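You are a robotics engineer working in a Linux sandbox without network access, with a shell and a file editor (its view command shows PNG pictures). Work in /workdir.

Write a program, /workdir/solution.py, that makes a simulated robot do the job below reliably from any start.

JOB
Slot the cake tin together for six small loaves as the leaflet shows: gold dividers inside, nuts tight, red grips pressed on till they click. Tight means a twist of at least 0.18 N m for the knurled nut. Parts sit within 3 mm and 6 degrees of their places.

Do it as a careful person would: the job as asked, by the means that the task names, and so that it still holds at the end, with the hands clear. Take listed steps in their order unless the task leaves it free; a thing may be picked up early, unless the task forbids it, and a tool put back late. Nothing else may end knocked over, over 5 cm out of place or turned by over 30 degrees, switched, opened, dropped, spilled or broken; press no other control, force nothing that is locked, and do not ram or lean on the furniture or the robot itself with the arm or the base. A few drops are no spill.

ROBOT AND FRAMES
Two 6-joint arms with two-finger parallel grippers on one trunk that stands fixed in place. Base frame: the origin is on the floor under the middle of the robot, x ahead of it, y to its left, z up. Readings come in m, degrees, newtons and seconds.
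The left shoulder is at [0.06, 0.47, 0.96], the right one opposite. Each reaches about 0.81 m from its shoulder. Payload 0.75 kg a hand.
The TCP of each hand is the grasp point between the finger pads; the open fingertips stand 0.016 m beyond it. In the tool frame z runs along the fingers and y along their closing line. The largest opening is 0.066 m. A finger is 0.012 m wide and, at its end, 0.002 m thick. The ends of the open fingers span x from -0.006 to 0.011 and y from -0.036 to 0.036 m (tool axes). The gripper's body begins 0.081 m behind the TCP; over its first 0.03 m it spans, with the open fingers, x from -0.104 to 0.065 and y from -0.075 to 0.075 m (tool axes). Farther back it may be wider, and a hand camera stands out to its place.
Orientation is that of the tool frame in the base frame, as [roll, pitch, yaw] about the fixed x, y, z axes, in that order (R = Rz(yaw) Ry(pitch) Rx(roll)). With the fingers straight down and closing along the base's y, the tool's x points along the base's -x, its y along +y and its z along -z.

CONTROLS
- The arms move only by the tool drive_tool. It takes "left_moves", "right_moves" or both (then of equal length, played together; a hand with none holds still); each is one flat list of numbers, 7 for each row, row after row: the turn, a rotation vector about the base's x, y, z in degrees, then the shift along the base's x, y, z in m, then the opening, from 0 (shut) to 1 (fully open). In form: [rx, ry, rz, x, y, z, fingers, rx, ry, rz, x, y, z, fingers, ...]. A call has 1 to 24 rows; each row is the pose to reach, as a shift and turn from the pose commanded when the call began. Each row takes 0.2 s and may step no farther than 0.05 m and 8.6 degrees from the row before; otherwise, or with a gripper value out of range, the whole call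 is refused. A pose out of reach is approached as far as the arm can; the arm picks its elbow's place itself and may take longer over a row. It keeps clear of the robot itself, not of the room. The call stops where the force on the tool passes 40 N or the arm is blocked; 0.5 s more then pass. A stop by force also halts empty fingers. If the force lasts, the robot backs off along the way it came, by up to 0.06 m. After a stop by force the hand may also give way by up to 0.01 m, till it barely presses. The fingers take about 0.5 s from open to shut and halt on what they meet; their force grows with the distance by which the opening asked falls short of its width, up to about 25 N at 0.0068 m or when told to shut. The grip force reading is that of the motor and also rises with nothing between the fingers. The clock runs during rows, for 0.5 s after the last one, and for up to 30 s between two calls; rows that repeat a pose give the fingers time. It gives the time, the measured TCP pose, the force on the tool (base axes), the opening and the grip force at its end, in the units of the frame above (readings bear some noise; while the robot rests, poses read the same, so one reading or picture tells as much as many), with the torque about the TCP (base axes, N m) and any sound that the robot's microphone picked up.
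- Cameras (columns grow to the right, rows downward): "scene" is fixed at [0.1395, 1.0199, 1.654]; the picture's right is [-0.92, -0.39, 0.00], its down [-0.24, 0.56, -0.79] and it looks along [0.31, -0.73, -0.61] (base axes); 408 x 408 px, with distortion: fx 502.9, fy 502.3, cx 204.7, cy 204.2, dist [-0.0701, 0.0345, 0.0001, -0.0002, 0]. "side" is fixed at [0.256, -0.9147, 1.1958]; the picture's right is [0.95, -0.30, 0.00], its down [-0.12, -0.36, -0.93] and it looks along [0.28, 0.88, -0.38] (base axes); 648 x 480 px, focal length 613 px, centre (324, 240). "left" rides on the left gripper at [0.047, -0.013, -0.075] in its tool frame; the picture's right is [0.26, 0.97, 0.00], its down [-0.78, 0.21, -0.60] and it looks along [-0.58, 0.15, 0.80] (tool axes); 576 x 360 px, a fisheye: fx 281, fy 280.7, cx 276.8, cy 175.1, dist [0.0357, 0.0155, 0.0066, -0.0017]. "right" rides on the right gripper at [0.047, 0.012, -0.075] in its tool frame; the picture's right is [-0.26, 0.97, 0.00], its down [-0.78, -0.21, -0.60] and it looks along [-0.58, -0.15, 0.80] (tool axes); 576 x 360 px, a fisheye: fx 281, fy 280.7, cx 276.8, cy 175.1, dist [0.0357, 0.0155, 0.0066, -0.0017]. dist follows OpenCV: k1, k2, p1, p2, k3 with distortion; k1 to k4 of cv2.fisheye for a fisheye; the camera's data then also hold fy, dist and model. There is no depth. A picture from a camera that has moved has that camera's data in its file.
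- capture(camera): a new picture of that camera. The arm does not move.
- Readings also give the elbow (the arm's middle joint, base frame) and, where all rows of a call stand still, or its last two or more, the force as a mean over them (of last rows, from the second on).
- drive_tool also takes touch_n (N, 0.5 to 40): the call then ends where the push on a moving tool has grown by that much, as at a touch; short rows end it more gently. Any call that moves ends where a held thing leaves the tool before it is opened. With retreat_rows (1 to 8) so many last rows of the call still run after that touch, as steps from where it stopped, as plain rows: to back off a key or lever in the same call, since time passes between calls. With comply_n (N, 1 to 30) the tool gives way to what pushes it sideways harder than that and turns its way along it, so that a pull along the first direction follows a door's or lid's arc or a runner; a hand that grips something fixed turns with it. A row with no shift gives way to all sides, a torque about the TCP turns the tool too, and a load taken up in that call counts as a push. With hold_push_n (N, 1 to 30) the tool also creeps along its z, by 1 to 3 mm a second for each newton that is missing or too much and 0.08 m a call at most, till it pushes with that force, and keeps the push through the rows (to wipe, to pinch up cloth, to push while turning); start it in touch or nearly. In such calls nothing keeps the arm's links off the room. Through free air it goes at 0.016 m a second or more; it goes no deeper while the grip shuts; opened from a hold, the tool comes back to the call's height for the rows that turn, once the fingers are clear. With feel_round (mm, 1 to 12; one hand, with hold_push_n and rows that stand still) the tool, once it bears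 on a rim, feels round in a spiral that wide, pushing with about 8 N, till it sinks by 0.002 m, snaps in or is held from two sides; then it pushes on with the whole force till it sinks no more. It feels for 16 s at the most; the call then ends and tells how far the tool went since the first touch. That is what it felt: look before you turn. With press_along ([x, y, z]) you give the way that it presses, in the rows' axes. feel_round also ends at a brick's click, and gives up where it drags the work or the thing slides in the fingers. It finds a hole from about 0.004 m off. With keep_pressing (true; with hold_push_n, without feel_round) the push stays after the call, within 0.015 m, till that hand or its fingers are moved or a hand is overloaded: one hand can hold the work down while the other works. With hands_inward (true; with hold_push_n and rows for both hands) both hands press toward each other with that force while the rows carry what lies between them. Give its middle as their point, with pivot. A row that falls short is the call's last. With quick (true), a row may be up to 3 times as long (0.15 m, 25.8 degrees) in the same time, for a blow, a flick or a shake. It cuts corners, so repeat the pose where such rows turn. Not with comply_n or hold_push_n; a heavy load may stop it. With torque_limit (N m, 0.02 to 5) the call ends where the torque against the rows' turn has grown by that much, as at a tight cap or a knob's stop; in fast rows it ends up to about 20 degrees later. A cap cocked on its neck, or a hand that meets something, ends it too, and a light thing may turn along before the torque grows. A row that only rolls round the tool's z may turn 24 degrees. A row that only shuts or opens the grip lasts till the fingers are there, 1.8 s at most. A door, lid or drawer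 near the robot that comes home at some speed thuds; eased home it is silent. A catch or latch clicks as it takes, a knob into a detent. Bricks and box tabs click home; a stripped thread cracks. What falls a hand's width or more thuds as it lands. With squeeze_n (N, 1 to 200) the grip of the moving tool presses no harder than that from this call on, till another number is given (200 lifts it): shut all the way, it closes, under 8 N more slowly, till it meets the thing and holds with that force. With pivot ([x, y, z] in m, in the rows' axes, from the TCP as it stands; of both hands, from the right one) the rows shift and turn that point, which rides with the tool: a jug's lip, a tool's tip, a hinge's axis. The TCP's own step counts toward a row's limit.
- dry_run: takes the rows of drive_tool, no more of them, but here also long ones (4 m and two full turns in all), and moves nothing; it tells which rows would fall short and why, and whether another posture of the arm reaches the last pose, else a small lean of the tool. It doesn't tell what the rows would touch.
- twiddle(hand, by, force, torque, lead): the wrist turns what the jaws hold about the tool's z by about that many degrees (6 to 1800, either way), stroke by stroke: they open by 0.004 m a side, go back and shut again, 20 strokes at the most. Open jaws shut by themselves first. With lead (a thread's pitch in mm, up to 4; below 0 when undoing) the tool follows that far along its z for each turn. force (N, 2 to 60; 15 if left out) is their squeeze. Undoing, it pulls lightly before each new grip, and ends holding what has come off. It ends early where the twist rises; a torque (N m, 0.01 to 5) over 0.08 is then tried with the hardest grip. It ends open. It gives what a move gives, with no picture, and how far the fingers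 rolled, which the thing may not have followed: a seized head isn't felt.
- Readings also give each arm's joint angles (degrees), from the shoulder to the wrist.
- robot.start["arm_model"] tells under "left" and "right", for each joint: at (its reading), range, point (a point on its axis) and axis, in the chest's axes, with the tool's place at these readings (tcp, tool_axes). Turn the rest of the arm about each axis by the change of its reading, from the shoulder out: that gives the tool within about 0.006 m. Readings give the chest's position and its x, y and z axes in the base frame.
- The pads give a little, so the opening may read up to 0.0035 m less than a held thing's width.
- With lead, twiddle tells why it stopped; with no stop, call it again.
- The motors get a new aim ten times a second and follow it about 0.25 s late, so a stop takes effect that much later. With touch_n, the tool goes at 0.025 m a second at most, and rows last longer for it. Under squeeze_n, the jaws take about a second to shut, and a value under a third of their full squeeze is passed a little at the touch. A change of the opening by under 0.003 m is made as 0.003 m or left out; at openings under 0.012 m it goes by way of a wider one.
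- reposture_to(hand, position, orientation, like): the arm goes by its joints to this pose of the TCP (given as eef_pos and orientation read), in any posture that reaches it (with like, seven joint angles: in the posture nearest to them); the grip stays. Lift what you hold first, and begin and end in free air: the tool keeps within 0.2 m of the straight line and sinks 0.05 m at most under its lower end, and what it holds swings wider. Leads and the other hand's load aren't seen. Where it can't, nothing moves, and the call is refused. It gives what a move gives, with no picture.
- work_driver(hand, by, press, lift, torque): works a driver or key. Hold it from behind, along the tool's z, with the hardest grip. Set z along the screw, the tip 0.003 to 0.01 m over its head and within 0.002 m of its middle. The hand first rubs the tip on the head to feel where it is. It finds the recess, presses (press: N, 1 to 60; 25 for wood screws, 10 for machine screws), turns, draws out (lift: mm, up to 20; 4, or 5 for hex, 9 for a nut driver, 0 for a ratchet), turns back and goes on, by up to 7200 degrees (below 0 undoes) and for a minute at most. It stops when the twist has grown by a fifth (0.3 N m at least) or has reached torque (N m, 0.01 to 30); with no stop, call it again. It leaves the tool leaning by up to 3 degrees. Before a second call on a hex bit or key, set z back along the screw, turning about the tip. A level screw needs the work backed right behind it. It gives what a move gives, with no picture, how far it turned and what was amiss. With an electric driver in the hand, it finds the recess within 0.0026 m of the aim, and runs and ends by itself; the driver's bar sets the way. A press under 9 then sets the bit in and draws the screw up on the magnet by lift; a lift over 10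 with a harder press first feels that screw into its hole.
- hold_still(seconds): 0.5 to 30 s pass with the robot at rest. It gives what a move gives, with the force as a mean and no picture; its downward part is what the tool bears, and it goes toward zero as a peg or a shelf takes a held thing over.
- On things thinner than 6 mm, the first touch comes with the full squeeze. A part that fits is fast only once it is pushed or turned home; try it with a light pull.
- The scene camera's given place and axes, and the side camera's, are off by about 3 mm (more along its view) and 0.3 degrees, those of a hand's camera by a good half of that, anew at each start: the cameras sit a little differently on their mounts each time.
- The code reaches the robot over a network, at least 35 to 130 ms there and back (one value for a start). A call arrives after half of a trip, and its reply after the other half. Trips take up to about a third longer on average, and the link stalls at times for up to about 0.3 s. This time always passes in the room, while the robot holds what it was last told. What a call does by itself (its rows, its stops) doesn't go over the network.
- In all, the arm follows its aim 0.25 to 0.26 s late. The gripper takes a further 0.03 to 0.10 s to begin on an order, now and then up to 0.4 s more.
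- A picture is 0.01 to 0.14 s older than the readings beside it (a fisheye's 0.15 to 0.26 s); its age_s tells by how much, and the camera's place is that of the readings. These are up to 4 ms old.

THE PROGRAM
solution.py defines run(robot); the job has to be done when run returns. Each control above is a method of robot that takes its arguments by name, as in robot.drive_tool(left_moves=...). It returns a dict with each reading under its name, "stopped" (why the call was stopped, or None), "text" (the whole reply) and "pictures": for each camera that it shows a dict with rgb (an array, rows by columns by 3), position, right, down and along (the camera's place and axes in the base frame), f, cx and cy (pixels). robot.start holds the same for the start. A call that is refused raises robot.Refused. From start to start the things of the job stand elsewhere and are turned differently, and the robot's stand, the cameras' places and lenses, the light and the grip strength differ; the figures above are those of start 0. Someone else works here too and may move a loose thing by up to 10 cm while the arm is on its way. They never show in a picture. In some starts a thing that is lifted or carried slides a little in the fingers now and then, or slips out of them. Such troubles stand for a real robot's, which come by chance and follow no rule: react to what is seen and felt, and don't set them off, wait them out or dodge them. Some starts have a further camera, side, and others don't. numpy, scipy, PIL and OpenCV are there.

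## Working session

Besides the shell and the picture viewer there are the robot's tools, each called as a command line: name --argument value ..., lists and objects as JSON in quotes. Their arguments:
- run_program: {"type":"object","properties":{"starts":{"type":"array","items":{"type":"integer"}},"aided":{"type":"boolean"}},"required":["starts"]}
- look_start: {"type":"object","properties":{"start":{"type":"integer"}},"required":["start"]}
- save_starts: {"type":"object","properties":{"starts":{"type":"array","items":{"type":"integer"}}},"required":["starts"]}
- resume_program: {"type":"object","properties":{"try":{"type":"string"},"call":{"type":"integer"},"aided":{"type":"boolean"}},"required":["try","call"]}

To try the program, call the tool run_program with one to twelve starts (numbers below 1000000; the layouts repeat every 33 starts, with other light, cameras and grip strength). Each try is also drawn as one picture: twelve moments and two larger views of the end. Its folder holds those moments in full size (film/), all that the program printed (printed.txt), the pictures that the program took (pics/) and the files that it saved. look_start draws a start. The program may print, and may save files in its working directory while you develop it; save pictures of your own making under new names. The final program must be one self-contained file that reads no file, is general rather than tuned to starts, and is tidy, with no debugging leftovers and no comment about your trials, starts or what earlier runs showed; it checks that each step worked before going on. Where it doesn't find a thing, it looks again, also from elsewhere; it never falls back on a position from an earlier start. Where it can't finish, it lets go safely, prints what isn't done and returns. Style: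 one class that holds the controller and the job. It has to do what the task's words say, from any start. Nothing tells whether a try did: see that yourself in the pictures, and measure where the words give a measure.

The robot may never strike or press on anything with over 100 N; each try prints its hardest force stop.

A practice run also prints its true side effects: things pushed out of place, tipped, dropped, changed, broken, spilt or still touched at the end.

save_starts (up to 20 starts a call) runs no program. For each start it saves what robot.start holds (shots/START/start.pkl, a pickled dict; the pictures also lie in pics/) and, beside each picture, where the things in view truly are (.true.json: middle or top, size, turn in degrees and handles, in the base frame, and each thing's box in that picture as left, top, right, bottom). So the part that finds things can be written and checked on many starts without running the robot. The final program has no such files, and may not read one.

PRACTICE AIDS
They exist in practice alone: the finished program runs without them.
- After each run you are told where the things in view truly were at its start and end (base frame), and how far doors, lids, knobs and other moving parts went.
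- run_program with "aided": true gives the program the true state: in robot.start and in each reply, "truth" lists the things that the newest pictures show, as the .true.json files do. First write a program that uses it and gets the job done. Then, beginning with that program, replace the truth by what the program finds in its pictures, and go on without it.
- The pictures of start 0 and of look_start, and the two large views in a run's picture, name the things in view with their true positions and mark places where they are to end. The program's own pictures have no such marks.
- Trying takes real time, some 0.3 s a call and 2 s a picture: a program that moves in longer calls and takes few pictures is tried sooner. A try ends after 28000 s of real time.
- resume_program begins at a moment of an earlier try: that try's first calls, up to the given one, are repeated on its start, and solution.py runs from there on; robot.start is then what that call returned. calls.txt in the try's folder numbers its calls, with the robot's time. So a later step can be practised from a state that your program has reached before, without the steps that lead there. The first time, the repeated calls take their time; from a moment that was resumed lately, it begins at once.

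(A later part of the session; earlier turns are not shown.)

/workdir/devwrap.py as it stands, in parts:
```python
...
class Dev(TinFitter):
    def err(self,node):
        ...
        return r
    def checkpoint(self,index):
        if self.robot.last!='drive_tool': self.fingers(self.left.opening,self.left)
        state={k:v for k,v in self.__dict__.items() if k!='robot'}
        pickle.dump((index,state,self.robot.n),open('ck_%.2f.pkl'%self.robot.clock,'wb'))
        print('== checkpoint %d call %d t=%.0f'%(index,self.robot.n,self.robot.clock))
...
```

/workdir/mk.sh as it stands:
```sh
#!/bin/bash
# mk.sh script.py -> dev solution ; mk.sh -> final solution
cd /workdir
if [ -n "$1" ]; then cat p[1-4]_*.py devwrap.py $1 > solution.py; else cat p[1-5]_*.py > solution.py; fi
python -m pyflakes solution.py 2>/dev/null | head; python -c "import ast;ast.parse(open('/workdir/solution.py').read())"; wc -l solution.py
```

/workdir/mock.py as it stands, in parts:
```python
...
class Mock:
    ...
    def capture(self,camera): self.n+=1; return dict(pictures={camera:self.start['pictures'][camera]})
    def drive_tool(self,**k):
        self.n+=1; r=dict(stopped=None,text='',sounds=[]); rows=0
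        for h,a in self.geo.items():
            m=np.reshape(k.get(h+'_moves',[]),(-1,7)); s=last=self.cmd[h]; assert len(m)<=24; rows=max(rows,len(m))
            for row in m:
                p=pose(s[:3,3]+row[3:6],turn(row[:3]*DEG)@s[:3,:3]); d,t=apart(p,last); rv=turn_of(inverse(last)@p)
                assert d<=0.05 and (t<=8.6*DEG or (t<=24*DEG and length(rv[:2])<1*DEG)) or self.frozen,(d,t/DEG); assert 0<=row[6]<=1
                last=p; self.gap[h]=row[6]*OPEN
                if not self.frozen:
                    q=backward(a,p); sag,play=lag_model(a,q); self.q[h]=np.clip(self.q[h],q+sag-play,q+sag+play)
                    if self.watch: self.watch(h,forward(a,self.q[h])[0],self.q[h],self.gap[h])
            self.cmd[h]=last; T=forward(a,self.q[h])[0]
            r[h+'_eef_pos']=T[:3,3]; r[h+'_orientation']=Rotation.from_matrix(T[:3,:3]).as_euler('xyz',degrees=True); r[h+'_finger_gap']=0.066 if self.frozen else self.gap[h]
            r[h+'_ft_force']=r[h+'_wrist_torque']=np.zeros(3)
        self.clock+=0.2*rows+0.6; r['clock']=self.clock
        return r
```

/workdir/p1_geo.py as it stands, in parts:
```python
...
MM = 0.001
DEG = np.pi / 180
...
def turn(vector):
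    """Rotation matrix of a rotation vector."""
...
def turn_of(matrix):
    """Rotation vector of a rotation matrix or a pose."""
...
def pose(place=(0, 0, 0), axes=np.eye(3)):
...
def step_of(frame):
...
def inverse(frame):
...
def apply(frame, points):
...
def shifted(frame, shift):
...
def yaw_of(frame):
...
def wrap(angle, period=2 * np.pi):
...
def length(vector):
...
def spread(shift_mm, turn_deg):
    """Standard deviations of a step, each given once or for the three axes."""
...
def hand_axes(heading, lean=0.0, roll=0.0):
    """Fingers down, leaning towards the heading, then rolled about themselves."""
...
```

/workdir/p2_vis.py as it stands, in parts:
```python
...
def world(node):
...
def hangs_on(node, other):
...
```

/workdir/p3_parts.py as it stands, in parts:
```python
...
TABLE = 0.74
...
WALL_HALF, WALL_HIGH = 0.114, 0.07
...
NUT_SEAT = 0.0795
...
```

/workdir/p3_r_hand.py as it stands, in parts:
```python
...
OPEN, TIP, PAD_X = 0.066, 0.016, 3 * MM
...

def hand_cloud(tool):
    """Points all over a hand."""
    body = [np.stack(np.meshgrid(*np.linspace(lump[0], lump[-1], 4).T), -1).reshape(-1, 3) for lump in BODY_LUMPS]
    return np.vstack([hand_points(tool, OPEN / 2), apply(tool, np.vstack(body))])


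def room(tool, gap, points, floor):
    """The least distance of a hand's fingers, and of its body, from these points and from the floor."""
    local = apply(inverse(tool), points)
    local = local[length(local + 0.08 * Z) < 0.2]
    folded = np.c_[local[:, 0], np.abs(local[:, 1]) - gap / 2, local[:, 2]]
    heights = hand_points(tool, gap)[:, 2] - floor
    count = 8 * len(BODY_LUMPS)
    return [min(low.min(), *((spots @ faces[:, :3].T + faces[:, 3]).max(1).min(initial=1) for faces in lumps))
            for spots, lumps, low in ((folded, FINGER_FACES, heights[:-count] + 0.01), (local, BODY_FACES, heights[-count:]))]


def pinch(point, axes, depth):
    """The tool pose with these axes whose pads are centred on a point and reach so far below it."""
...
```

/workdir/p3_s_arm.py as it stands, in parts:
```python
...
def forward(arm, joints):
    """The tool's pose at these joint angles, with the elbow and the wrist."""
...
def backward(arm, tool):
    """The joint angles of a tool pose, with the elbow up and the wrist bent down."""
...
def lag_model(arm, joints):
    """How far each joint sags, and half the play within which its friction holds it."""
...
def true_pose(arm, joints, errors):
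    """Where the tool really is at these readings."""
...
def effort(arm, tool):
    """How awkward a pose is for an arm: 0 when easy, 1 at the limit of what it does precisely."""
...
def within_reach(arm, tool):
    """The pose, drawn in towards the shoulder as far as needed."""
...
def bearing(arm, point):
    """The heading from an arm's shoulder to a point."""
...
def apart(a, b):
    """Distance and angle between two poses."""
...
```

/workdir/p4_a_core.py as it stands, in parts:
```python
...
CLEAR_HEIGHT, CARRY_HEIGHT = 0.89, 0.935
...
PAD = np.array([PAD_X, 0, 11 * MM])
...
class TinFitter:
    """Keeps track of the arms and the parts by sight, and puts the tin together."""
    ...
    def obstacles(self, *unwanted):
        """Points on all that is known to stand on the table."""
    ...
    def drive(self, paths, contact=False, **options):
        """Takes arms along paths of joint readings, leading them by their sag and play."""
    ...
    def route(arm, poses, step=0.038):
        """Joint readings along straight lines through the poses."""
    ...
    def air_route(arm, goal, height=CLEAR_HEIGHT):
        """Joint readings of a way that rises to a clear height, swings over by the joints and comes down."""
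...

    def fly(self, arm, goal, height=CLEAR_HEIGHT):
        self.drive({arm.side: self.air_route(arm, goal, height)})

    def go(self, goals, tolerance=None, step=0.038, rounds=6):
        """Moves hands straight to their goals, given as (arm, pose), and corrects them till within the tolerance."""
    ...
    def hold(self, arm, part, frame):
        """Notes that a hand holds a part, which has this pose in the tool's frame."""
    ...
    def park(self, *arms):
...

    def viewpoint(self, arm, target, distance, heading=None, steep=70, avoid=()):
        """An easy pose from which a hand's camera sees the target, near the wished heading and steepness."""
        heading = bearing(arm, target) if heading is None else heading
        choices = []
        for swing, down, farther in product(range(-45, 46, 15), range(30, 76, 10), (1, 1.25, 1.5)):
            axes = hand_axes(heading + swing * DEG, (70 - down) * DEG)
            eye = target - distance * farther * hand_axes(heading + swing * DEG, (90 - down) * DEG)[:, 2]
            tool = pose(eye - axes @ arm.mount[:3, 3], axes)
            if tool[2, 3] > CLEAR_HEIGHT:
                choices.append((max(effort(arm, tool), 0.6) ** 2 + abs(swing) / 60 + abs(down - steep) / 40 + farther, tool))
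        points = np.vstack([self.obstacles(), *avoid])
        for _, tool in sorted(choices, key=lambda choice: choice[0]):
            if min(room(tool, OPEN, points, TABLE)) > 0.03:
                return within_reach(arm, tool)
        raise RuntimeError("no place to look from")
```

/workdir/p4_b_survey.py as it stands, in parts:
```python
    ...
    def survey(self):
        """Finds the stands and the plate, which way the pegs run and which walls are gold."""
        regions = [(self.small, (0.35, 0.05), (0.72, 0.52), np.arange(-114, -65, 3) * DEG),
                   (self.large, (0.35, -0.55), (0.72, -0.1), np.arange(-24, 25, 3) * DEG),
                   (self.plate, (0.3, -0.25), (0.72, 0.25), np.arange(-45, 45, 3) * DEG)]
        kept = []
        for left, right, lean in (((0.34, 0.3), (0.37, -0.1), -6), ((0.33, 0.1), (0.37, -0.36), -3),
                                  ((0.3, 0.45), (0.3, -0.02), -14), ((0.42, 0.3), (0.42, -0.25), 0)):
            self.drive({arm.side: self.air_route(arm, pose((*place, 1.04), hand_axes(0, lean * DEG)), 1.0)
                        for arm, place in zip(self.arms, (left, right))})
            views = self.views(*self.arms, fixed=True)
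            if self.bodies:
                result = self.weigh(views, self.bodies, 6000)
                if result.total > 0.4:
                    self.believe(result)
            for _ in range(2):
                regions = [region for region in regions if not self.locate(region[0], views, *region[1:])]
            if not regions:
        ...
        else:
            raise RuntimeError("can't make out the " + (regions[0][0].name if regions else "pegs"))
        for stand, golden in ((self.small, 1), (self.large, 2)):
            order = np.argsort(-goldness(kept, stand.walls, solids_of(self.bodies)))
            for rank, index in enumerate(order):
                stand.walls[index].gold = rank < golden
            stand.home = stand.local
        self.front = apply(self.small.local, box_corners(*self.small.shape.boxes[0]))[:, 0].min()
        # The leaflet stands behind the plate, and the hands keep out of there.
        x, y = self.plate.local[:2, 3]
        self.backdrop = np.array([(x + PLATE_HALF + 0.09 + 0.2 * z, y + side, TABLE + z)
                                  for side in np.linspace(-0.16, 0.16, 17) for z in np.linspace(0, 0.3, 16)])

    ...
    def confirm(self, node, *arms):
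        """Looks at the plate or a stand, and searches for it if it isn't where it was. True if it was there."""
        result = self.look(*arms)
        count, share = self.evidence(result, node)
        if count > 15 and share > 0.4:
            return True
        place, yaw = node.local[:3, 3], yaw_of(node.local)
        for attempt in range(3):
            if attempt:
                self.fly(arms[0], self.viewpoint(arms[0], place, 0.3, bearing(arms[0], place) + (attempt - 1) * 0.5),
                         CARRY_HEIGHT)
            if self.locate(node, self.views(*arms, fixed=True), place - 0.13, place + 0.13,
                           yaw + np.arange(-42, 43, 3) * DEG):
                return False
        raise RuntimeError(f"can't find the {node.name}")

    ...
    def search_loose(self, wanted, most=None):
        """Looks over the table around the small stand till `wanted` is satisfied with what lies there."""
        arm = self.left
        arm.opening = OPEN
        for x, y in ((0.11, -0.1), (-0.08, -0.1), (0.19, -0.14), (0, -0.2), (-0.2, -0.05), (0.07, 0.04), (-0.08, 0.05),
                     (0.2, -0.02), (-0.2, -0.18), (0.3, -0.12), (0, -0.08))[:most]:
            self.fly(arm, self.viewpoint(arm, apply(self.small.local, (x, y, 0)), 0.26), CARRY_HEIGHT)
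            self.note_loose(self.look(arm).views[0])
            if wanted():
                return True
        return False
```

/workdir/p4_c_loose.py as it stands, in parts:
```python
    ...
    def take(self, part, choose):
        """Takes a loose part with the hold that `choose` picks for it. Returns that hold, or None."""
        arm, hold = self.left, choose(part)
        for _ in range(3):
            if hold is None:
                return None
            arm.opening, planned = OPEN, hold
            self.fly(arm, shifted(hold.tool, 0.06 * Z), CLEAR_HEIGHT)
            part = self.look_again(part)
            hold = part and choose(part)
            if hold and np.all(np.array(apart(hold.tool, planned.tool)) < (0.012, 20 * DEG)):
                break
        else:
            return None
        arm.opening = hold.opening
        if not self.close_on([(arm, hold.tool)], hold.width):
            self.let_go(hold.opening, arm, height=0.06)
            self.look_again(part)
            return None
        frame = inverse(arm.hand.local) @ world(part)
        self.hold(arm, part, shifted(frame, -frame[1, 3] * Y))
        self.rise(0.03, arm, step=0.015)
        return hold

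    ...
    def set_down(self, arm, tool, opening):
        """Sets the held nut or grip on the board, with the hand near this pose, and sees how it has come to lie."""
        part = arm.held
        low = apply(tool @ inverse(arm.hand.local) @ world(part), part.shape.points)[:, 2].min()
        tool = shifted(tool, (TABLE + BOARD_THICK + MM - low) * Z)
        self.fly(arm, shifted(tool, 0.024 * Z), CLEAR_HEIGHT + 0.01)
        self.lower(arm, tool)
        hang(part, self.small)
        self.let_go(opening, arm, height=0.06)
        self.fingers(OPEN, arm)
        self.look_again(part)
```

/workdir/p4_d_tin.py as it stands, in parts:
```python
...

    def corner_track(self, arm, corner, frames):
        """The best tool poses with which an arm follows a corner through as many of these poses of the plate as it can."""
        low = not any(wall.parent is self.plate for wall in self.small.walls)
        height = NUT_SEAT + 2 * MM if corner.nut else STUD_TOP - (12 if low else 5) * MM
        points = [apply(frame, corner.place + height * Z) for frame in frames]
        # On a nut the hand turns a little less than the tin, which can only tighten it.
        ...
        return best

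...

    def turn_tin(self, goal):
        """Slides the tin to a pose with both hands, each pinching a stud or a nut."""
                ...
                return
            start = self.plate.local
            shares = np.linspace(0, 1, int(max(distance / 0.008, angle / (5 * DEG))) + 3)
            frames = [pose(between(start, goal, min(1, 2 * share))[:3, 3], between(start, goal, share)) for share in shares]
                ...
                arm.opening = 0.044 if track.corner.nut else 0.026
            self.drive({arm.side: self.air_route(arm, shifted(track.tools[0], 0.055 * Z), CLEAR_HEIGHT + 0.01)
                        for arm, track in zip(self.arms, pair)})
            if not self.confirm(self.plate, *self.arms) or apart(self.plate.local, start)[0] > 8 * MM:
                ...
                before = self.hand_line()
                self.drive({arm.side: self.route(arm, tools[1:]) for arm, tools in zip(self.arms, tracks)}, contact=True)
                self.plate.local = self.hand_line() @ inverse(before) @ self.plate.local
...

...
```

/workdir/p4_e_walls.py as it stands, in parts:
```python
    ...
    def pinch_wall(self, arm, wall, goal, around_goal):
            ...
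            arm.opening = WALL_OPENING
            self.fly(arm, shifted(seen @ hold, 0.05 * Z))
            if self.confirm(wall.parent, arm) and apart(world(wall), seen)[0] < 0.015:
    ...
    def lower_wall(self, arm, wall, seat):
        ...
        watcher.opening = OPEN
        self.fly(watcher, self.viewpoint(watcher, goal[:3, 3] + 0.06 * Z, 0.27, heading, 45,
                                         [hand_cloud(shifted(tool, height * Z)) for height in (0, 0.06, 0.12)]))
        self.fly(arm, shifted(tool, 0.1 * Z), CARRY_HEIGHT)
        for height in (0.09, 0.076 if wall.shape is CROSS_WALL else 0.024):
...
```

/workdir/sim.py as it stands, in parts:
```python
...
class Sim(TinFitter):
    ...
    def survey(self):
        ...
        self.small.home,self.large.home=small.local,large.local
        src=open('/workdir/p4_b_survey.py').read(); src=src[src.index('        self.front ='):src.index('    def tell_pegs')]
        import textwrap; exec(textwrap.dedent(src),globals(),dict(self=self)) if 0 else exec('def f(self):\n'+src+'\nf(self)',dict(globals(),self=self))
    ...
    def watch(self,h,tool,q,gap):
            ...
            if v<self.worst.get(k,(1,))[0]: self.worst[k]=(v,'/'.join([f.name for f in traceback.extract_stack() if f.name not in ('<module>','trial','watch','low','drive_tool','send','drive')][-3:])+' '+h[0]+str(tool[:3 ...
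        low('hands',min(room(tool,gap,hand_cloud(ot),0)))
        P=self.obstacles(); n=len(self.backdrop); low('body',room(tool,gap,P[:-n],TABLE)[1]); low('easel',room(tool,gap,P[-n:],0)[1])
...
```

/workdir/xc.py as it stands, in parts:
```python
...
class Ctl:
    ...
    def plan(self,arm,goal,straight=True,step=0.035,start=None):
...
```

View /workdir/v/a.png

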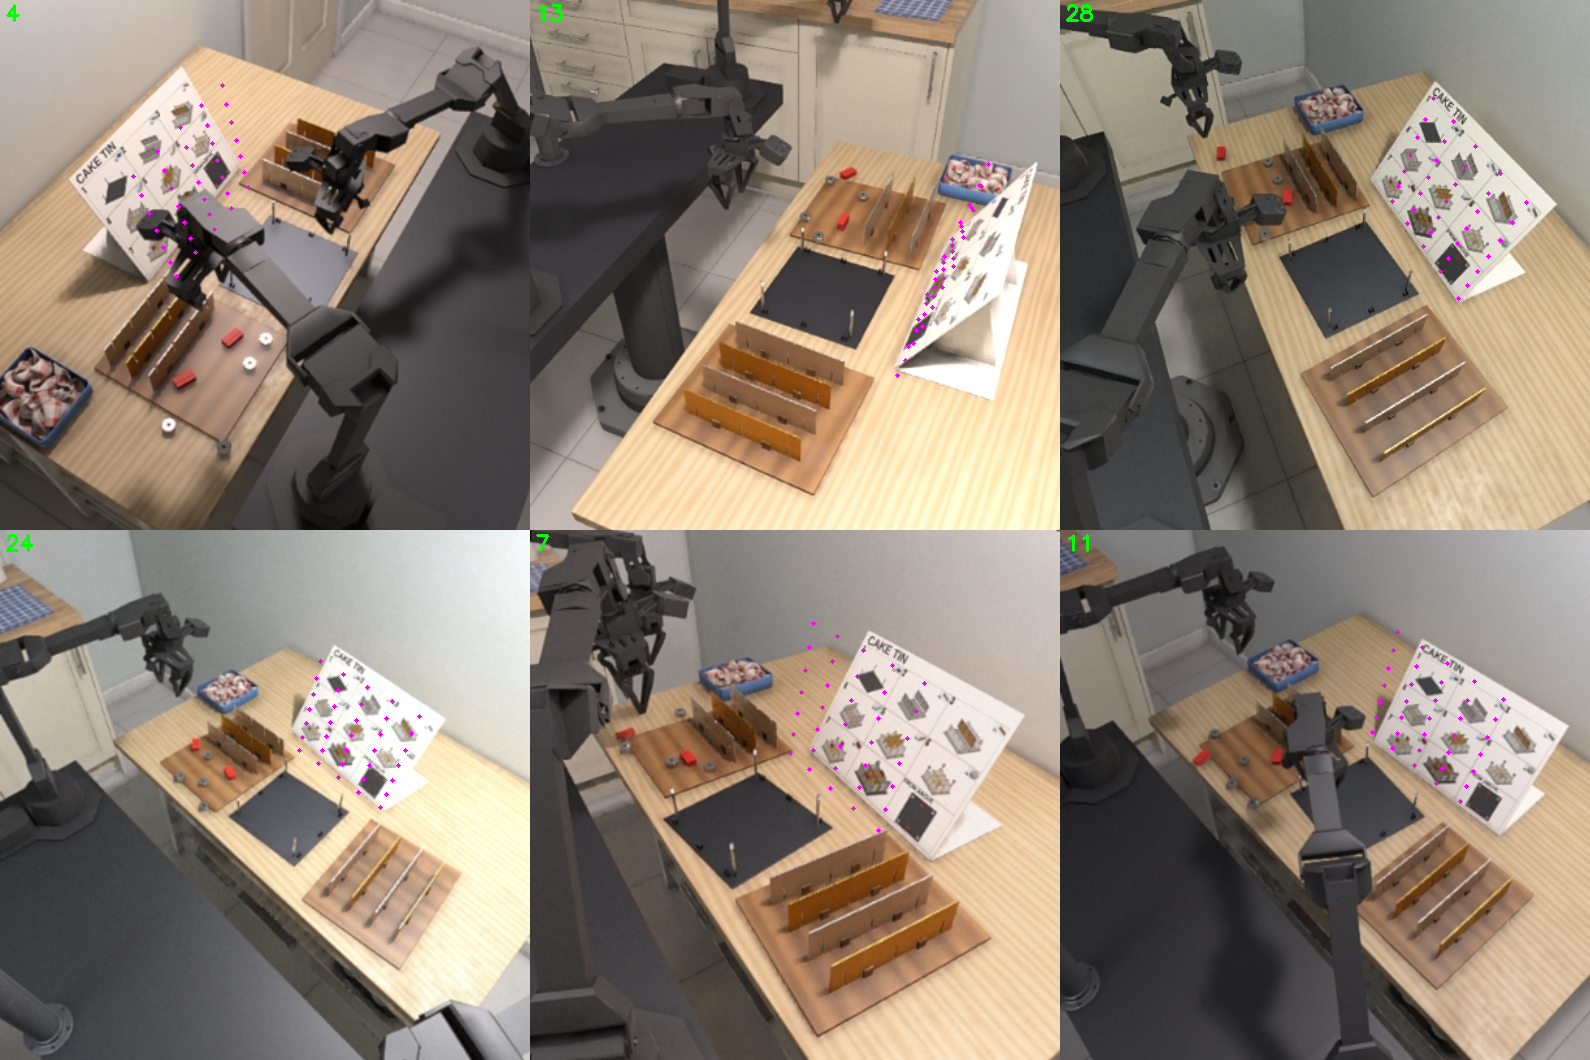

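```bash
cd /workdir && python - <<'E'
s=open('p4_b_survey.py').read()
a=s.index("        # The leaflet stands behind"); b=s.index("    def tell_pegs")
s=s[:a]+'''        # The leaflet leans behind the stands, and the hands keep out of there.
        x, y = self.front + 0.365, (self.small.local + self.large.local)[1, 3] / 2
        self.backdrop = np.array([(x + 0.3 * z, y + side, TABLE + z)
                                  for side in np.linspace(-0.18, 0.18, 19) for z in np.linspace(0, 0.33, 17)])

'''+s[b:]
open('p4_b_survey.py','w').write(s)

s=open('p3_r_hand.py').read()
a=s.index("def hand_cloud"); b=s.index("def room(")
s=s[:a]+'''HAND_BALLS = MM * np.array([(0, 50, -98, 36), (0, -50, -98, 36), (-70, 0, -115, 52), (40, 0, -98, 46), (0, 0, -130, 55),
                            (0, 0, -195, 50), (0, 35, -50, 34), (0, -35, -50, 34), (0, 0, -5, 42)])


def hands_gap(a, b):
    """The room between two hands, for tool poses or arrays of them."""
    a, b = (np.einsum("...ij,kj->...ki", tool[..., :3, :3], HAND_BALLS[:, :3]) + tool[..., None, :3, 3]
            for tool in (np.asarray(a), np.asarray(b)))
    return np.min(length(a[..., None, :] - b[..., None, :, :]) - np.add.outer(*[HAND_BALLS[:, 3]] * 2), (-2, -1))


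'''+s[b:]
open('p3_r_hand.py','w').write(s)

s=open('p4_a_core.py').read()
a=s.index("    def fly("); b=s.index("    def go(")
s=s[:a]+'''    def fly(self, goals, height=CLEAR_HEIGHT):
        """Takes hands through the air to their goals, given as (arm, pose). Empty ones make way first where needed."""
        paths = {arm.side: self.air_route(arm, goal, height) for arm, goal in goals}
        tools = []
        for arm in self.arms:
            path = [arm.joints, *paths.get(arm.side, [])]
            tools.append([true_pose(arm, path[round(k)], arm.errors) for k in np.linspace(0, len(path) - 1, 16)])
        if hands_gap(*tools)[1:].min() < min(0.015, hands_gap(*tools)[0]):
            self.park(*(arm for arm in self.arms if arm.held is None and (len(goals) > 1 or arm.side not in paths)))
            paths = {arm.side: self.air_route(arm, goal, height) for arm, goal in goals}
        self.drive(paths)

'''+s[b:]
s=s.replace('''    def viewpoint(self, arm, target, distance, heading=None, steep=70, avoid=()):
        """An easy pose from which a hand's camera sees the target, near the wished heading and steepness."""''','''    def viewpoint(self, arm, target, distance, heading=None, steep=70, avoid=None):
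        """An easy pose from which a hand's camera sees the target, clear of the other hand's poses in `avoid`."""''')
s=s.replace('''        points = np.vstack([self.obstacles(), *avoid])
        for _, tool in sorted(choices, key=lambda choice: choice[0]):
            if min(room(tool, OPEN, points, TABLE)) > 0.03:
                return within_reach(arm, tool)''','''        points = self.obstacles()
        for _, tool in sorted(choices, key=lambda choice: choice[0]):
            tool = within_reach(arm, tool)
            if min(room(tool, OPEN, points, TABLE)) > 0.03 and (avoid is None or hands_gap(tool, avoid).min() > 0.025):
                return tool''')
open('p4_a_core.py','w').write(s)

import re
s=open('p4_b_survey.py').read()
s=s.replace('''                self.fly(arms[0], self.viewpoint(arms[0], place, 0.3, bearing(arms[0], place) + (attempt - 1) * 0.5),
                         CARRY_HEIGHT)''','''                heading = bearing(arms[0], place) + (attempt - 1) * 0.5
                self.fly([(arms[0], self.viewpoint(arms[0], place, 0.3, heading))], CARRY_HEIGHT)''')
s=s.replace("self.fly(arm, self.viewpoint(arm, apply(self.small.local, (x, y, 0)), 0.26), CARRY_HEIGHT)","self.fly([(arm, self.viewpoint(arm, apply(self.small.local, (x, y, 0)), 0.26))], CARRY_HEIGHT)")
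s=s.replace('''            self.drive({arm.side: self.air_route(arm, pose((*place, 1.04), hand_axes(0, lean * DEG)), 1.0)
                        for arm, place in zip(self.arms, (left, right))})''','''            self.fly([(arm, pose((*place, 1.04), hand_axes(0, lean * DEG)))
                      for arm, place in zip(self.arms, (left, right))], 1.0)''')
open('p4_b_survey.py','w').write(s)
s=open('p4_c_loose.py').read()
s=s.replace("self.fly(arm, shifted(hold.tool, 0.06 * Z), CLEAR_HEIGHT)","self.fly([(arm, shifted(hold.tool, 0.06 * Z))])")
s=s.replace("self.fly(arm, shifted(tool, 0.024 * Z), CLEAR_HEIGHT + 0.01)","self.fly([(arm, shifted(tool, 0.024 * Z))])")
open('p4_c_loose.py','w').write(s)
s=open('p4_e_walls.py').read()
s=s.replace("self.fly(arm, shifted(seen @ hold, 0.05 * Z))","self.fly([(arm, shifted(seen @ hold, 0.05 * Z))])")
s=s.replace('''        self.fly(watcher, self.viewpoint(watcher, goal[:3, 3] + 0.06 * Z, 0.27, heading, 45,
                                         [hand_cloud(shifted(tool, height * Z)) for height in (0, 0.06, 0.12)]))
        self.fly(arm, shifted(tool, 0.1 * Z), CARRY_HEIGHT)''','''        post = self.viewpoint(watcher, goal[:3, 3] + 0.06 * Z, 0.27, heading, 45,
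                              [shifted(tool, height * Z) for height in (0, 0.06, 0.12)])
        self.fly([(watcher, post)], CARRY_HEIGHT)
        self.fly([(arm, shifted(tool, 0.1 * Z))], CARRY_HEIGHT)''')
open('p4_e_walls.py','w').write(s)

s=open('p4_d_tin.py').read()
a=s.index("    def corner_track"); b=s.index("    def turn_tin")
s=s[:a]+'''    def corner_tracks(self, arm, frames):
        """The ways in which a hand can follow a stud or a nut through these poses of the plate, and how far."""
        others, tracks = self.obstacles(*(body for body in self.bodies if hangs_on(body, self.plate))), []
        floor = TABLE + WALL_HIGH * any(wall.parent is self.plate for wall in self.small.walls)
        for corner in self.corners:
            points = [apply(frame, corner.place + (NUT_SEAT + MM) * Z) for frame in frames]
            # On a nut the hand turns a little less than the tin, which can only tighten it.
            headings = [bearing(arm, points[0]) + 0.92 * wrap(yaw_of(frame) - yaw_of(frames[0])) if corner.nut
                        else bearing(arm, point) for frame, point in zip(frames, points)]
            for lean, swing in product(range(0, 51, 10), range(-100, 61, 20) if corner.nut else (-25, 0, 25)):
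                tools = [pinch(point, hand_axes(heading + swing * DEG, lean * DEG), 4.5 * MM)
                         for point, heading in zip(points, headings)]
                strains = []
                for tool in tools:
                    if effort(arm, tool) > 1 or min(room(tool, 0.04, others, floor)) < 5 * MM:
                        break
                    strains.append(effort(arm, tool))
                if len(strains) > 1:
                    cost = max(strains) ** 2 + lean / 50 + abs(swing) / 100 + bool(corner.nut)
                    tracks.append(Record(corner=corner, tools=np.array(tools), count=len(strains), cost=cost))
        return tracks

    def plan_turn(self, frames):
        """A track for each hand, such that the two take the tin as far as they can through these poses."""
        plans = []
        for left, right in product(*(self.corner_tracks(arm, frames) for arm in self.arms)):
            clear = (hands_gap(left.tools, right.tools) > 0.015) & (left.tools[:, 1, 3] > right.tools[:, 1, 3] - 0.03)
            count = min(left.count, right.count, [*clear, False].index(False))
            if count > 1:
                plans.append((count, -left.cost - right.cost, (left, right)))
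        if not plans:
            raise RuntimeError("can't get both hands on the tin")
        count, _, pair = max(plans, key=lambda plan: plan[:2])
        for track in pair:
            track.tools = track.tools[:count]
        return pair

'''+s[b:]
s=s.replace('''            self.drive({arm.side: self.air_route(arm, shifted(track.tools[0], 0.055 * Z), CLEAR_HEIGHT + 0.01)
                        for arm, track in zip(self.arms, pair)})''','''            self.fly([(arm, shifted(track.tools[0], 0.055 * Z)) for arm, track in zip(self.arms, pair)])''')
s=s.replace("np.linspace(0, 1, int(max(distance / 0.008, angle / (5 * DEG))) + 3)","np.linspace(0, 1, int(max(distance / 0.012, angle / (6 * DEG))) + 3)")
s=s.replace("self.route(arm, tools[1:])","self.route(arm, tools[1:], 0.016)")
open('p4_d_tin.py','w').write(s)

s=open('mock.py').read()
a=s.index("    def drive_tool"); 
s=s[:a]+'''    def drive_tool(self,**k):
        self.n+=1; r=dict(stopped=None,text='',sounds=[]); M={h:np.reshape(k.get(h+'_moves',[]),(-1,7)) for h in self.geo}; rows=max(map(len,M.values())); assert 0<rows<=24; S=dict(self.cmd)
        for i in range(rows):
          for h,a in self.geo.items():
            if len(M[h]):
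                row=M[h][i]; s=S[h]; last=self.cmd[h]
                p=pose(s[:3,3]+row[3:6],turn(row[:3]*DEG)@s[:3,:3]); d,t=apart(p,last); rv=turn_of(inverse(last)@p)
                assert d<=0.05 and (t<=8.6*DEG or (t<=24*DEG and length(rv[:2])<1*DEG)) or self.frozen,(d,t/DEG); assert 0<=row[6]<=1
                self.cmd[h]=p; self.gap[h]=row[6]*OPEN
                if not self.frozen:
                    q=backward(a,p); sag,play=lag_model(a,q); self.q[h]=np.clip(self.q[h],q+sag-play,q+sag+play)
                    if self.watch: self.watch(h,forward(a,self.q[h])[0],self.q[h],self.gap[h])
        for h,a in self.geo.items():
            T=forward(a,self.q[h])[0]
            r[h+'_eef_pos']=T[:3,3]; r[h+'_orientation']=Rotation.from_matrix(T[:3,:3]).as_euler('xyz',degrees=True); r[h+'_finger_gap']=0.066 if self.frozen else self.gap[h]
            r[h+'_ft_force']=r[h+'_wrist_torque']=np.zeros(3)
        self.clock+=0.2*rows+0.6; r['clock']=self.clock
        return r
'''
open('mock.py','w').write(s)
s=open('sim.py').read()
s=s.replace("min(room(tool,gap,hand_cloud(ot),0))","hands_gap(tool,ot)+0.004")
open('sim.py','w').write(s)
E
(python sim.py prepare,long_walls,cross_walls $(seq 0 16) > o1.txt &  python sim.py prepare,long_walls,cross_walls $(seq 17 32) > o2.txt; wait); cat o1.txt o2.txt | sed 's/ [lr]([^)]*0\.[0-9])//g; s/ t[0-9]* n[0-9]*//; s/slide_//g'
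```

```text
0 cpu5 move_nut move_grip roll91 l38 turn15/15 s50 s16 {}
1 cpu4 l35 turn13/13 s50 s16 {}
2 cpu4 l29 turn16/16 s40 {}
3 cpu4 l36 turn10/10 {}
4 cpu4 l31 turn10/10 {}
5 cpu5 move_nut l40 turn17/17 s40 {}
6 cpu5 move_nut l40 turn17/17 s40 {}
7 cpu4 l32 turn12/12 {}
8 cpu6 move_nut move_nut l31 turn17/17 s90 s56 {}
9 cpu5 move_nut l29 turn10/10 {}
10 cpu6 move_nut move_grip roll12 l38 turn13/13 s40 {}
11 cpu5 move_nut l24 turn14/14 {}
12 cpu4 l37 turn14/14 {}
13 cpu5 move_grip roll90 l40 turn16/16 s100 l(-14,40,1.0) s66 l(-44,40,1.1) {}
14 cpu4 l24 turn9/9 {}
15 cpu4 l40 turn15/15 s50 s16 {}
16 cpu6 move_nut move_grip roll90 l37 turn15/15 s40 {}
17 cpu4 move_nut l24 turn10/10 {}
18 cpu4 l40 turn9/9 {}
19 cpu5 move_nut turn16/16 s90 s56 {}
20 cpu5 move_nut l40 turn16/16 s40 {}
21 cpu4 l31 turn15/15 s40 {}
22 cpu5 move_nut l21 turn17/17 s60 s26 {}
23 cpu5 move_nut move_nut l37 turn14/14 s20 {}
24 cpu5 move_nut l10 turn14/14 s40 {}
25 cpu6 move_nut move_grip roll92 l18 turn14/14 s40 {}
26 cpu4 l40 turn11/11 {}
27 cpu6 move_nut move_grip roll10 l29 turn18/18 s50 s16 {}
28 cpu5 l6 turn18/18 s90 s56 {}
29 cpu5 move_nut l40 turn16/16 s40 {}
30 cpu4 l29 turn9/9 {}
31 cpu4 l38 turn10/10 {}
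32 cpu4 move_nut l25 turn12/12 {}
```

```bash
cd /workdir && python - <<'E'
s=open('devwrap.py').read()
s=s.replace('''    def checkpoint(self,index):''','''    def say(self,*a): print('%4.0fs #%d'%(self.robot.clock,self.robot.n),*a)
    def see_held(self,arm,*arms):
        ok=TinFitter.see_held(self,arm,*arms)
        if VERBOSE or not ok: self.say(' held',ok,self.err(arm.held),'| plate',self.err(self.plate),'| pad',(step_of(arm.pad.local)-np.r_[PAD,0,0,0])/spread(1,1))
        return ok
    def lower_wall(self,arm,wall,seat):
        left=TinFitter.lower_wall(self,arm,wall,seat); self.say(' lowered left %.1f'%(left/MM),'F',np.array(self.robot.reply[arm.side+'_ft_force'])); return left
    def seat_error(self,wall,seat,*arms):
        e=TinFitter.seat_error(self,wall,seat,*arms); self.say(' seat err %.1f'%(e/MM),step_of(inverse(seat)@wall.local)/spread(1,1),'true',self.err(wall),'| plate',self.err(self.plate)); return e
    def close_on(self,goals,width,squeeze=200):
        ok=TinFitter.close_on(self,goals,width,squeeze)
        if VERBOSE or not ok: self.say(' close',ok,[(a.side[0],'%.1f'%(a.gap/MM),(a.hand.local-g)[:3,3]/MM) for a,g in goals])
        return ok
    def slide_stand(self,arm,stand,wall,shift):
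        b=stand.local; TinFitter.slide_stand(self,arm,stand,wall,shift); self.say('slid',stand.name,shift/MM,'got',(stand.local-b)[:2,3]/MM,'%.1f'%(wrap(yaw_of(stand.local)-yaw_of(b))/DEG),self.err(wall))
    def turn_tin(self,goal):
        TinFitter.turn_tin(self,goal); self.say('turned',goal[:2,3]/MM,'%.0f'%(yaw_of(goal)/DEG),'off',(self.plate.local-goal)[:2,3]/MM,'%.1f'%(wrap(yaw_of(self.plate.local)-yaw_of(goal))/DEG),self.err(self.plate))
    def move_part(self,part):
        self.say('move',part.name,world(part)[:3,3]/MM,self.err(part)); ok=TinFitter.move_part(self,part); self.say(' moved',ok,[(world(p)[:3,3]/MM,self.err(p)) for p in self.loose[-1:]]); return ok
    def checkpoint(self,index):''')
open('devwrap.py','w').write(s)
E
cat > s2.py <<'E'
VERBOSE=True; KEEP=False
def script(j,index):
    for k,step in enumerate((j.prepare,j.long_walls,j.cross_walls)):
        if k>=index: step(); j.checkpoint(k+1)
    j.park(*j.arms)
E
./mk.sh s2.py
```

```text
1965 solution.py
```

run_program --starts '[0]' --aided true

```text
start 0: the program ran to its end; ended at 474 s after 362 calls; force stops 0; side effects: none; picture: runs/015_start0/film.png
truly, at the start (base frame, m): tin floor plate middle [0.54, -0.076, 0.782], turned -91.0 degrees; side wall middle [0.565, 0.23, 0.783], turned -90.0 degrees; side wall middle [0.675, 0.23, 0.783], turned -90.0 degrees; middle divider middle [0.62, 0.23, 0.783], turned -90.0 degrees; end wall middle [0.532, -0.271, 0.783], turned -1.0 degrees; end wall middle [0.529, -0.391, 0.783], turned -1.0 degrees; cross divider middle [0.531, -0.331, 0.783], turned -1.0 degrees; cross divider middle [0.528, -0.451, 0.783], turned -1.0 degrees; knurled nut middle [0.488, 0.23, 0.755], turned 71.0 degrees; knurled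 nut middle [0.477, 0.395, 0.747], turned 113.0 degrees; knurled nut middle [0.425, 0.197, 0.755], turned -90.0 degrees; knurled nut middle [0.438, 0.09, 0.754], turned -119.0 degrees; tin grip middle [0.372, 0.348, 0.752], turned -99.0 degrees; tin grip middle [0.493, 0.175, 0.759], turned -90.0 degrees; small wall stand middle [0.545, 0.23, 0.754], turned -90.0 degrees
truly, at the end (base frame, m): tin floor plate middle [0.403, -0.085, 0.782], turned -54.0 degrees; side wall middle [0.33, -0.138, 0.779], turned -54.0 degrees; side wall middle [0.476, -0.033, 0.779], turned -54.0 degrees; middle divider middle [0.403, -0.086, 0.779], turned -54.0 degrees; end wall middle [0.456, -0.158, 0.779], turned 36.0 degrees; end wall middle [0.35, -0.013, 0.779], turned 36.0 degrees; cross divider middle [0.421, -0.109, 0.779], turned 36.0 degrees; cross divider middle [0.385, -0.061, 0.779], turned 36.0 degrees; knurled nut middle [0.457, 0.231, 0.755], turned 72.0 degrees; knurled nut middle [0.477, 0.395, 0.747], turned 113.0 degrees; knurled nut middle [0.395, 0.197, 0.755], turned -89.0 degrees; knurled nut middle [0.382, 0.275, 0.755], turned -6.0 degrees; tin grip middle [0.371, 0.428, 0.748], turned -99.0 degrees; tin grip middle [0.463, 0.176, 0.759], turned -89.0 degrees; large wall stand middle [0.53, -0.389, 0.754], turned -91.0 degrees; small wall stand middle [0.514, 0.232, 0.754], turned -89.0 degrees
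35  seat err 1.4 [ 0.8 -0.4  0.6 -0.1 -0.1 -0.2] true [ 1.8  2.1 -1.4] y-0.2 t0 | plate [1.1 1.7 0. ] y0.1 t0
   look 237 r 0.74 n185 strain 2.5 - - - - 87 68 71 64 - -
 336s #242  close True [('r', '1.7', array([ 0.3,  0.6, -0.7]))]
 345s #248  held True [ 0.4  0.5 -0.5] y0.2 t0 | plate [1.3 1.3 0. ] y0.2 t0 | pad [-1.2  0.2 -0.4  0.  -0.1 -0. ]
 346s #251  held True [ 1.1  0.5 -0.8] y0.2 t0 | plate [1.4 1.2 0. ] y0.1 t0 | pad [-1.6  0.2 -0.4 -0.  -0.  -0. ]
 356s #259  lowered left 36.4 F [-2.9 -3.5 17.5]
   look 263 lr 0.69 n699 strain 3.9 81 44 56 51 87 - 87 51 57 76
 360s #263  seat err 36.7 [ 3.6  0.2 36.1  0.2 -0.2 -0.2] true [ 1.3  0.8 -0.9] y-0.1 t0 | plate [1.7 1.  0. ] y0.1 t0
   look 265 r 0.70 n338 strain 1.9 77 62 63 70 89 - 77 - 59 68
 370s #273  close True [('r', '1.7', array([0.5, 0.6, 0.2]))]
 374s #279  held True [2.6 1.4 2.4] y0.0 t4 | plate [1.7 1.2 0. ] y0.2 t0 | pad [-0.6  0.2  0.6 -0.   1.2  0.1]
 376s #283  held True [ 2.4  0.4 -0.8] y0.0 t3 | plate [1.6 1.1 0. ] y0.1 t0 | pad [-0.8  0.2  2.6 -0.   3.9  0.1]
 388s #293  lowered left 1.8 F [-2.3 -1.1 10.2]
   look 297 lr 0.74 n669 strain 2.5 81 60 76 61 85 - 84 51 64 71
 392s #297  seat err 2.1 [ 0.8 -0.7  0.9  0.3 -0.2 -0.3] true [ 1.6  0.7 -1.1] y-0.3 t0 | plate [1.4 1.2 0. ] y0.0 t0
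   look 299 r 0.75 n142 strain 1.4 - - - - 85 83 - 64 - 70
 403s #305  close True [('r', '1.7', array([-0.1,  0.1,  0.7]))]
 410s #311  held True [ 1.5  0.5 -0.9] y0.2 t0 | plate [1.4 1.5 0. ] y0.1 t0 | pad [-0.3  0.1 -0.4  0.1 -0.2  0.1]
 412s #314  held True [ 1.2  0.8 -0.8] y0.1 t0 | plate [1.2 1.5 0. ] y0.1 t0 | pad [-0.3  0.1 -0.5  0.1 -0.1  0.1]
 422s #322  lowered left 2.0 F [-0.5 -1.3 10.2]
   look 326 lr 0.77 n671 strain 2.1 79 71 76 69 86 77 77 82 80 36
 426s #326  seat err 1.7 [ 0.5 -0.4  1.3  0.  -0.1 -0.1] true [ 1.7  1.2 -0.7] y-0.1 t0 | plate [1.5 1.5 0. ] y0.1 t0
   look 328 r 0.70 n110 strain 1.2 - - - - 76 63 - - - -
 436s #333  close True [('r', '1.7', array([ 0.2,  0.6, -0.1]))]
 445s #339  held True [ 1.9  1.  -0.7] y0.1 t8 | plate [1.7 1.4 0. ] y0.1 t0 | pad [-0.5  0.1  7.3  0.1 -8.1  0.2]
 453s #347  held True [ 1.8  0.5 -0.8] y0.2 t0 | plate [1.7 1.4 0. ] y0.2 t0 | pad [-0.5  0.1  7.7  0.1 -8.1  0.2]
 465s #356  lowered left 1.2 F [1.8 2.3 4.5]
   look 360 lr 0.78 n794 strain 2.3 80 55 72 67 86 83 86 82 77 71
 468s #360  seat err 1.9 [ 0.2 -0.5  1.2  0.1 -0.1 -0.3] true [ 2.3  1.  -0.8] y-0.1 t0 | plate [1.5 1.2 0. ] y0.2 t0
== checkpoint 3 call 361 t=470
end calls 362 t 474.0
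```

```bash
cd /workdir; grep -v "   look" runs/015_start0/printed.txt | cut -c1-170 | head -48
```

```text
  45s #18 move nut [439.1  91.4 754.4] [1.1 1.4 0.4] y29.2 t40
  60s #28  close True [('l', '24.1', array([-0. , -1.1,  1.7]))]
  75s #38  moved True [(array([494.2, 175.7, 759.3]), '[1.2 0.7 0.3] y0.3 t0')]
  75s #38 move grip [371.9 347.3 752.5] [-0.1 -0.7  0.5] y1.9 t115
  86s #41  moved False [(array([371.9, 369.1, 752.9]), '[  1.9 -36.9   4.9] y1.8 t90')]
  86s #41 move grip [371.9 369.1 752.9] [  1.9 -36.9   4.9] y1.8 t90
  89s #43  moved False [(array([493.9, 176.2, 759.3]), '[0.9 1.2 0.3] y0.3 t0')]
 108s #53  close True [('r', '1.7', array([1.9, 0.1, 1. ]))]
 112s #57 slid large stand [ -1.  -39.3  -0. ] got [ -0.5 -27.3] 0.8 [-0.5  2.3 -0. ] y0.2 t2
 132s #73  close True [('l', '5.3', array([ 2. , -1.6,  2.7])), ('r', '5.3', array([-0.3, -0.2, -0.1]))]
 139s #78 turned [397.4 -81.4] 130 off [ 6.8 -1.8] -4.0 [2.2 1.8 0. ] y0.0 t0
== checkpoint 1 call 79 t=142
 155s #88  close True [('l', '1.7', array([0.6, 0.3, 2.6]))]
 160s #92 slid small stand [-40.   -0.1  -0. ] got [-30.    3.5] 0.5 [ 0.7 -0.2  0.4] y-0.4 t0
 172s #102  close True [('l', '1.7', array([0.1, 0.6, 0.9]))]
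 181s #108  held True [ 2.2  2.1 -0.8] y-0.0 t0 | plate [2.7 1.6 0. ] y0.2 t0 | pad [-1.9 -0.1 -0.4 -0.2  0.3 -0.2]
 187s #116  held True [ 2.   1.4 -0.4] y0.2 t0 | plate [2.5 1.6 0. ] y0.2 t0 | pad [-1.9 -0.1 -0.5 -0.2  0.3 -0.1]
 198s #125  lowered left 1.9 F [-3.7  3.   4.5]
 201s #129  seat err 1.2 [ 0.1 -0.2  1.  -0.  -0.1  0.1] true [ 2.6  1.4 -1. ] y0.2 t0 | plate [2.9 1.6 0. ] y0.0 t0
 214s #139  close True [('l', '1.7', array([-0.1,  0.4, -0.4]))]
 224s #145  held True [ 1.7  1.3 -1.4] y-0.4 t0 | plate [2.6 1.6 0. ] y-0.0 t0 | pad [-0.6 -0.1 -0.4 -0.1  0.2 -0.1]
 229s #152  held True [ 1.9  1.5 -0.7] y-0.0 t0 | plate [2.7 1.7 0. ] y-0.0 t0 | pad [-0.7 -0.1 -0.5 -0.1  0.2 -0.1]
 240s #162  lowered left 1.4 F [-2.4  4.1  7. ]
 243s #166  seat err 1.5 [-0.7 -0.2  1.1 -0.1  0.2 -0. ] true [ 2.7  1.2 -0.9] y-0.0 t0 | plate [2.  1.6 0. ] y-0.0 t0
 256s #174  close True [('l', '1.7', array([ 0.9, -0.2,  0.4]))]
 264s #180  held True [ 2.3  1.1 -0.4] y-0.4 t0 | plate [1.4 1.5 0. ] y0.0 t0 | pad [-2.3 -0.1 -0.4 -0.2  0.4 -0.2]
 269s #187  held True [ 2.3  1.7 -1.3] y-0.1 t0 | plate [1.4 1.6 0. ] y0.0 t0 | pad [-2.6 -0.1 -0.3 -0.2  0.3 -0.2]
 280s #197  lowered left 1.9 F [0.1 0.2 4.9]
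 284s #201  seat err 1.7 [ 0.8  0.   1.2  0.3 -0.1  0.1] true [ 1.9  0.9 -0.8] y0.1 t0 | plate [1.5 1.6 0. ] y-0.0 t0
== checkpoint 2 call 202 t=286
 300s #211  close True [('r', '1.7', array([-1.2,  0.6, -2.4]))]
 309s #217  held True [ 1.1  1.  -0.6] y-0.1 t0 | plate [1.1 2.  0. ] y0.1 t0 | pad [-0.6  0.1  0.7  0.2 -0.1  0.2]
 311s #220  held True [ 1.3  1.5 -1.3] y-0.3 t0 | plate [1.1 2.1 0. ] y0.1 t0 | pad [-0.6  0.1  0.7  0.2 -0.2  0.2]
 323s #231  lowered left 1.4 F [-2.5 -1.6  5.7]
 326s #235  seat err 1.4 [ 0.8 -0.4  0.6 -0.1 -0.1 -0.2] true [ 1.8  2.1 -1.4] y-0.2 t0 | plate [1.1 1.7 0. ] y0.1 t0
 336s #242  close True [('r', '1.7', array([ 0.3,  0.6, -0.7]))]
 345s #248  held True [ 0.4  0.5 -0.5] y0.2 t0 | plate [1.3 1.3 0. ] y0.2 t0 | pad [-1.2  0.2 -0.4  0.  -0.1 -0. ]
 346s #251  held True [ 1.1  0.5 -0.8] y0.2 t0 | plate [1.4 1.2 0. ] y0.1 t0 | pad [-1.6  0.2 -0.4 -0.  -0.  -0. ]
 356s #259  lowered left 36.4 F [-2.9 -3.5 17.5]
 360s #263  seat err 36.7 [ 3.6  0.2 36.1  0.2 -0.2 -0.2] true [ 1.3  0.8 -0.9] y-0.1 t0 | plate [1.7 1.  0. ] y0.1 t0
 370s #273  close True [('r', '1.7', array([0.5, 0.6, 0.2]))]
 374s #279  held True [2.6 1.4 2.4] y0.0 t4 | plate [1.7 1.2 0. ] y0.2 t0 | pad [-0.6  0.2  0.6 -0.   1.2  0.1]
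 376s #283  held True [ 2.4  0.4 -0.8] y0.0 t3 | plate [1.6 1.1 0. ] y0.1 t0 | pad [-0.8  0.2  2.6 -0.   3.9  0.1]
 388s #293  lowered left 1.8 F [-2.3 -1.1 10.2]
 392s #297  seat err 2.1 [ 0.8 -0.7  0.9  0.3 -0.2 -0.3] true [ 1.6  0.7 -1.1] y-0.3 t0 | plate [1.4 1.2 0. ] y0.0 t0
 403s #305  close True [('r', '1.7', array([-0.1,  0.1,  0.7]))]
 410s #311  held True [ 1.5  0.5 -0.9] y0.2 t0 | plate [1.4 1.5 0. ] y0.1 t0 | pad [-0.3  0.1 -0.4  0.1 -0.2  0.1]
 412s #314  held True [ 1.2  0.8 -0.8] y0.1 t0 | plate [1.2 1.5 0. ] y0.1 t0 | pad [-0.3  0.1 -0.5  0.1 -0.1  0.1]
```

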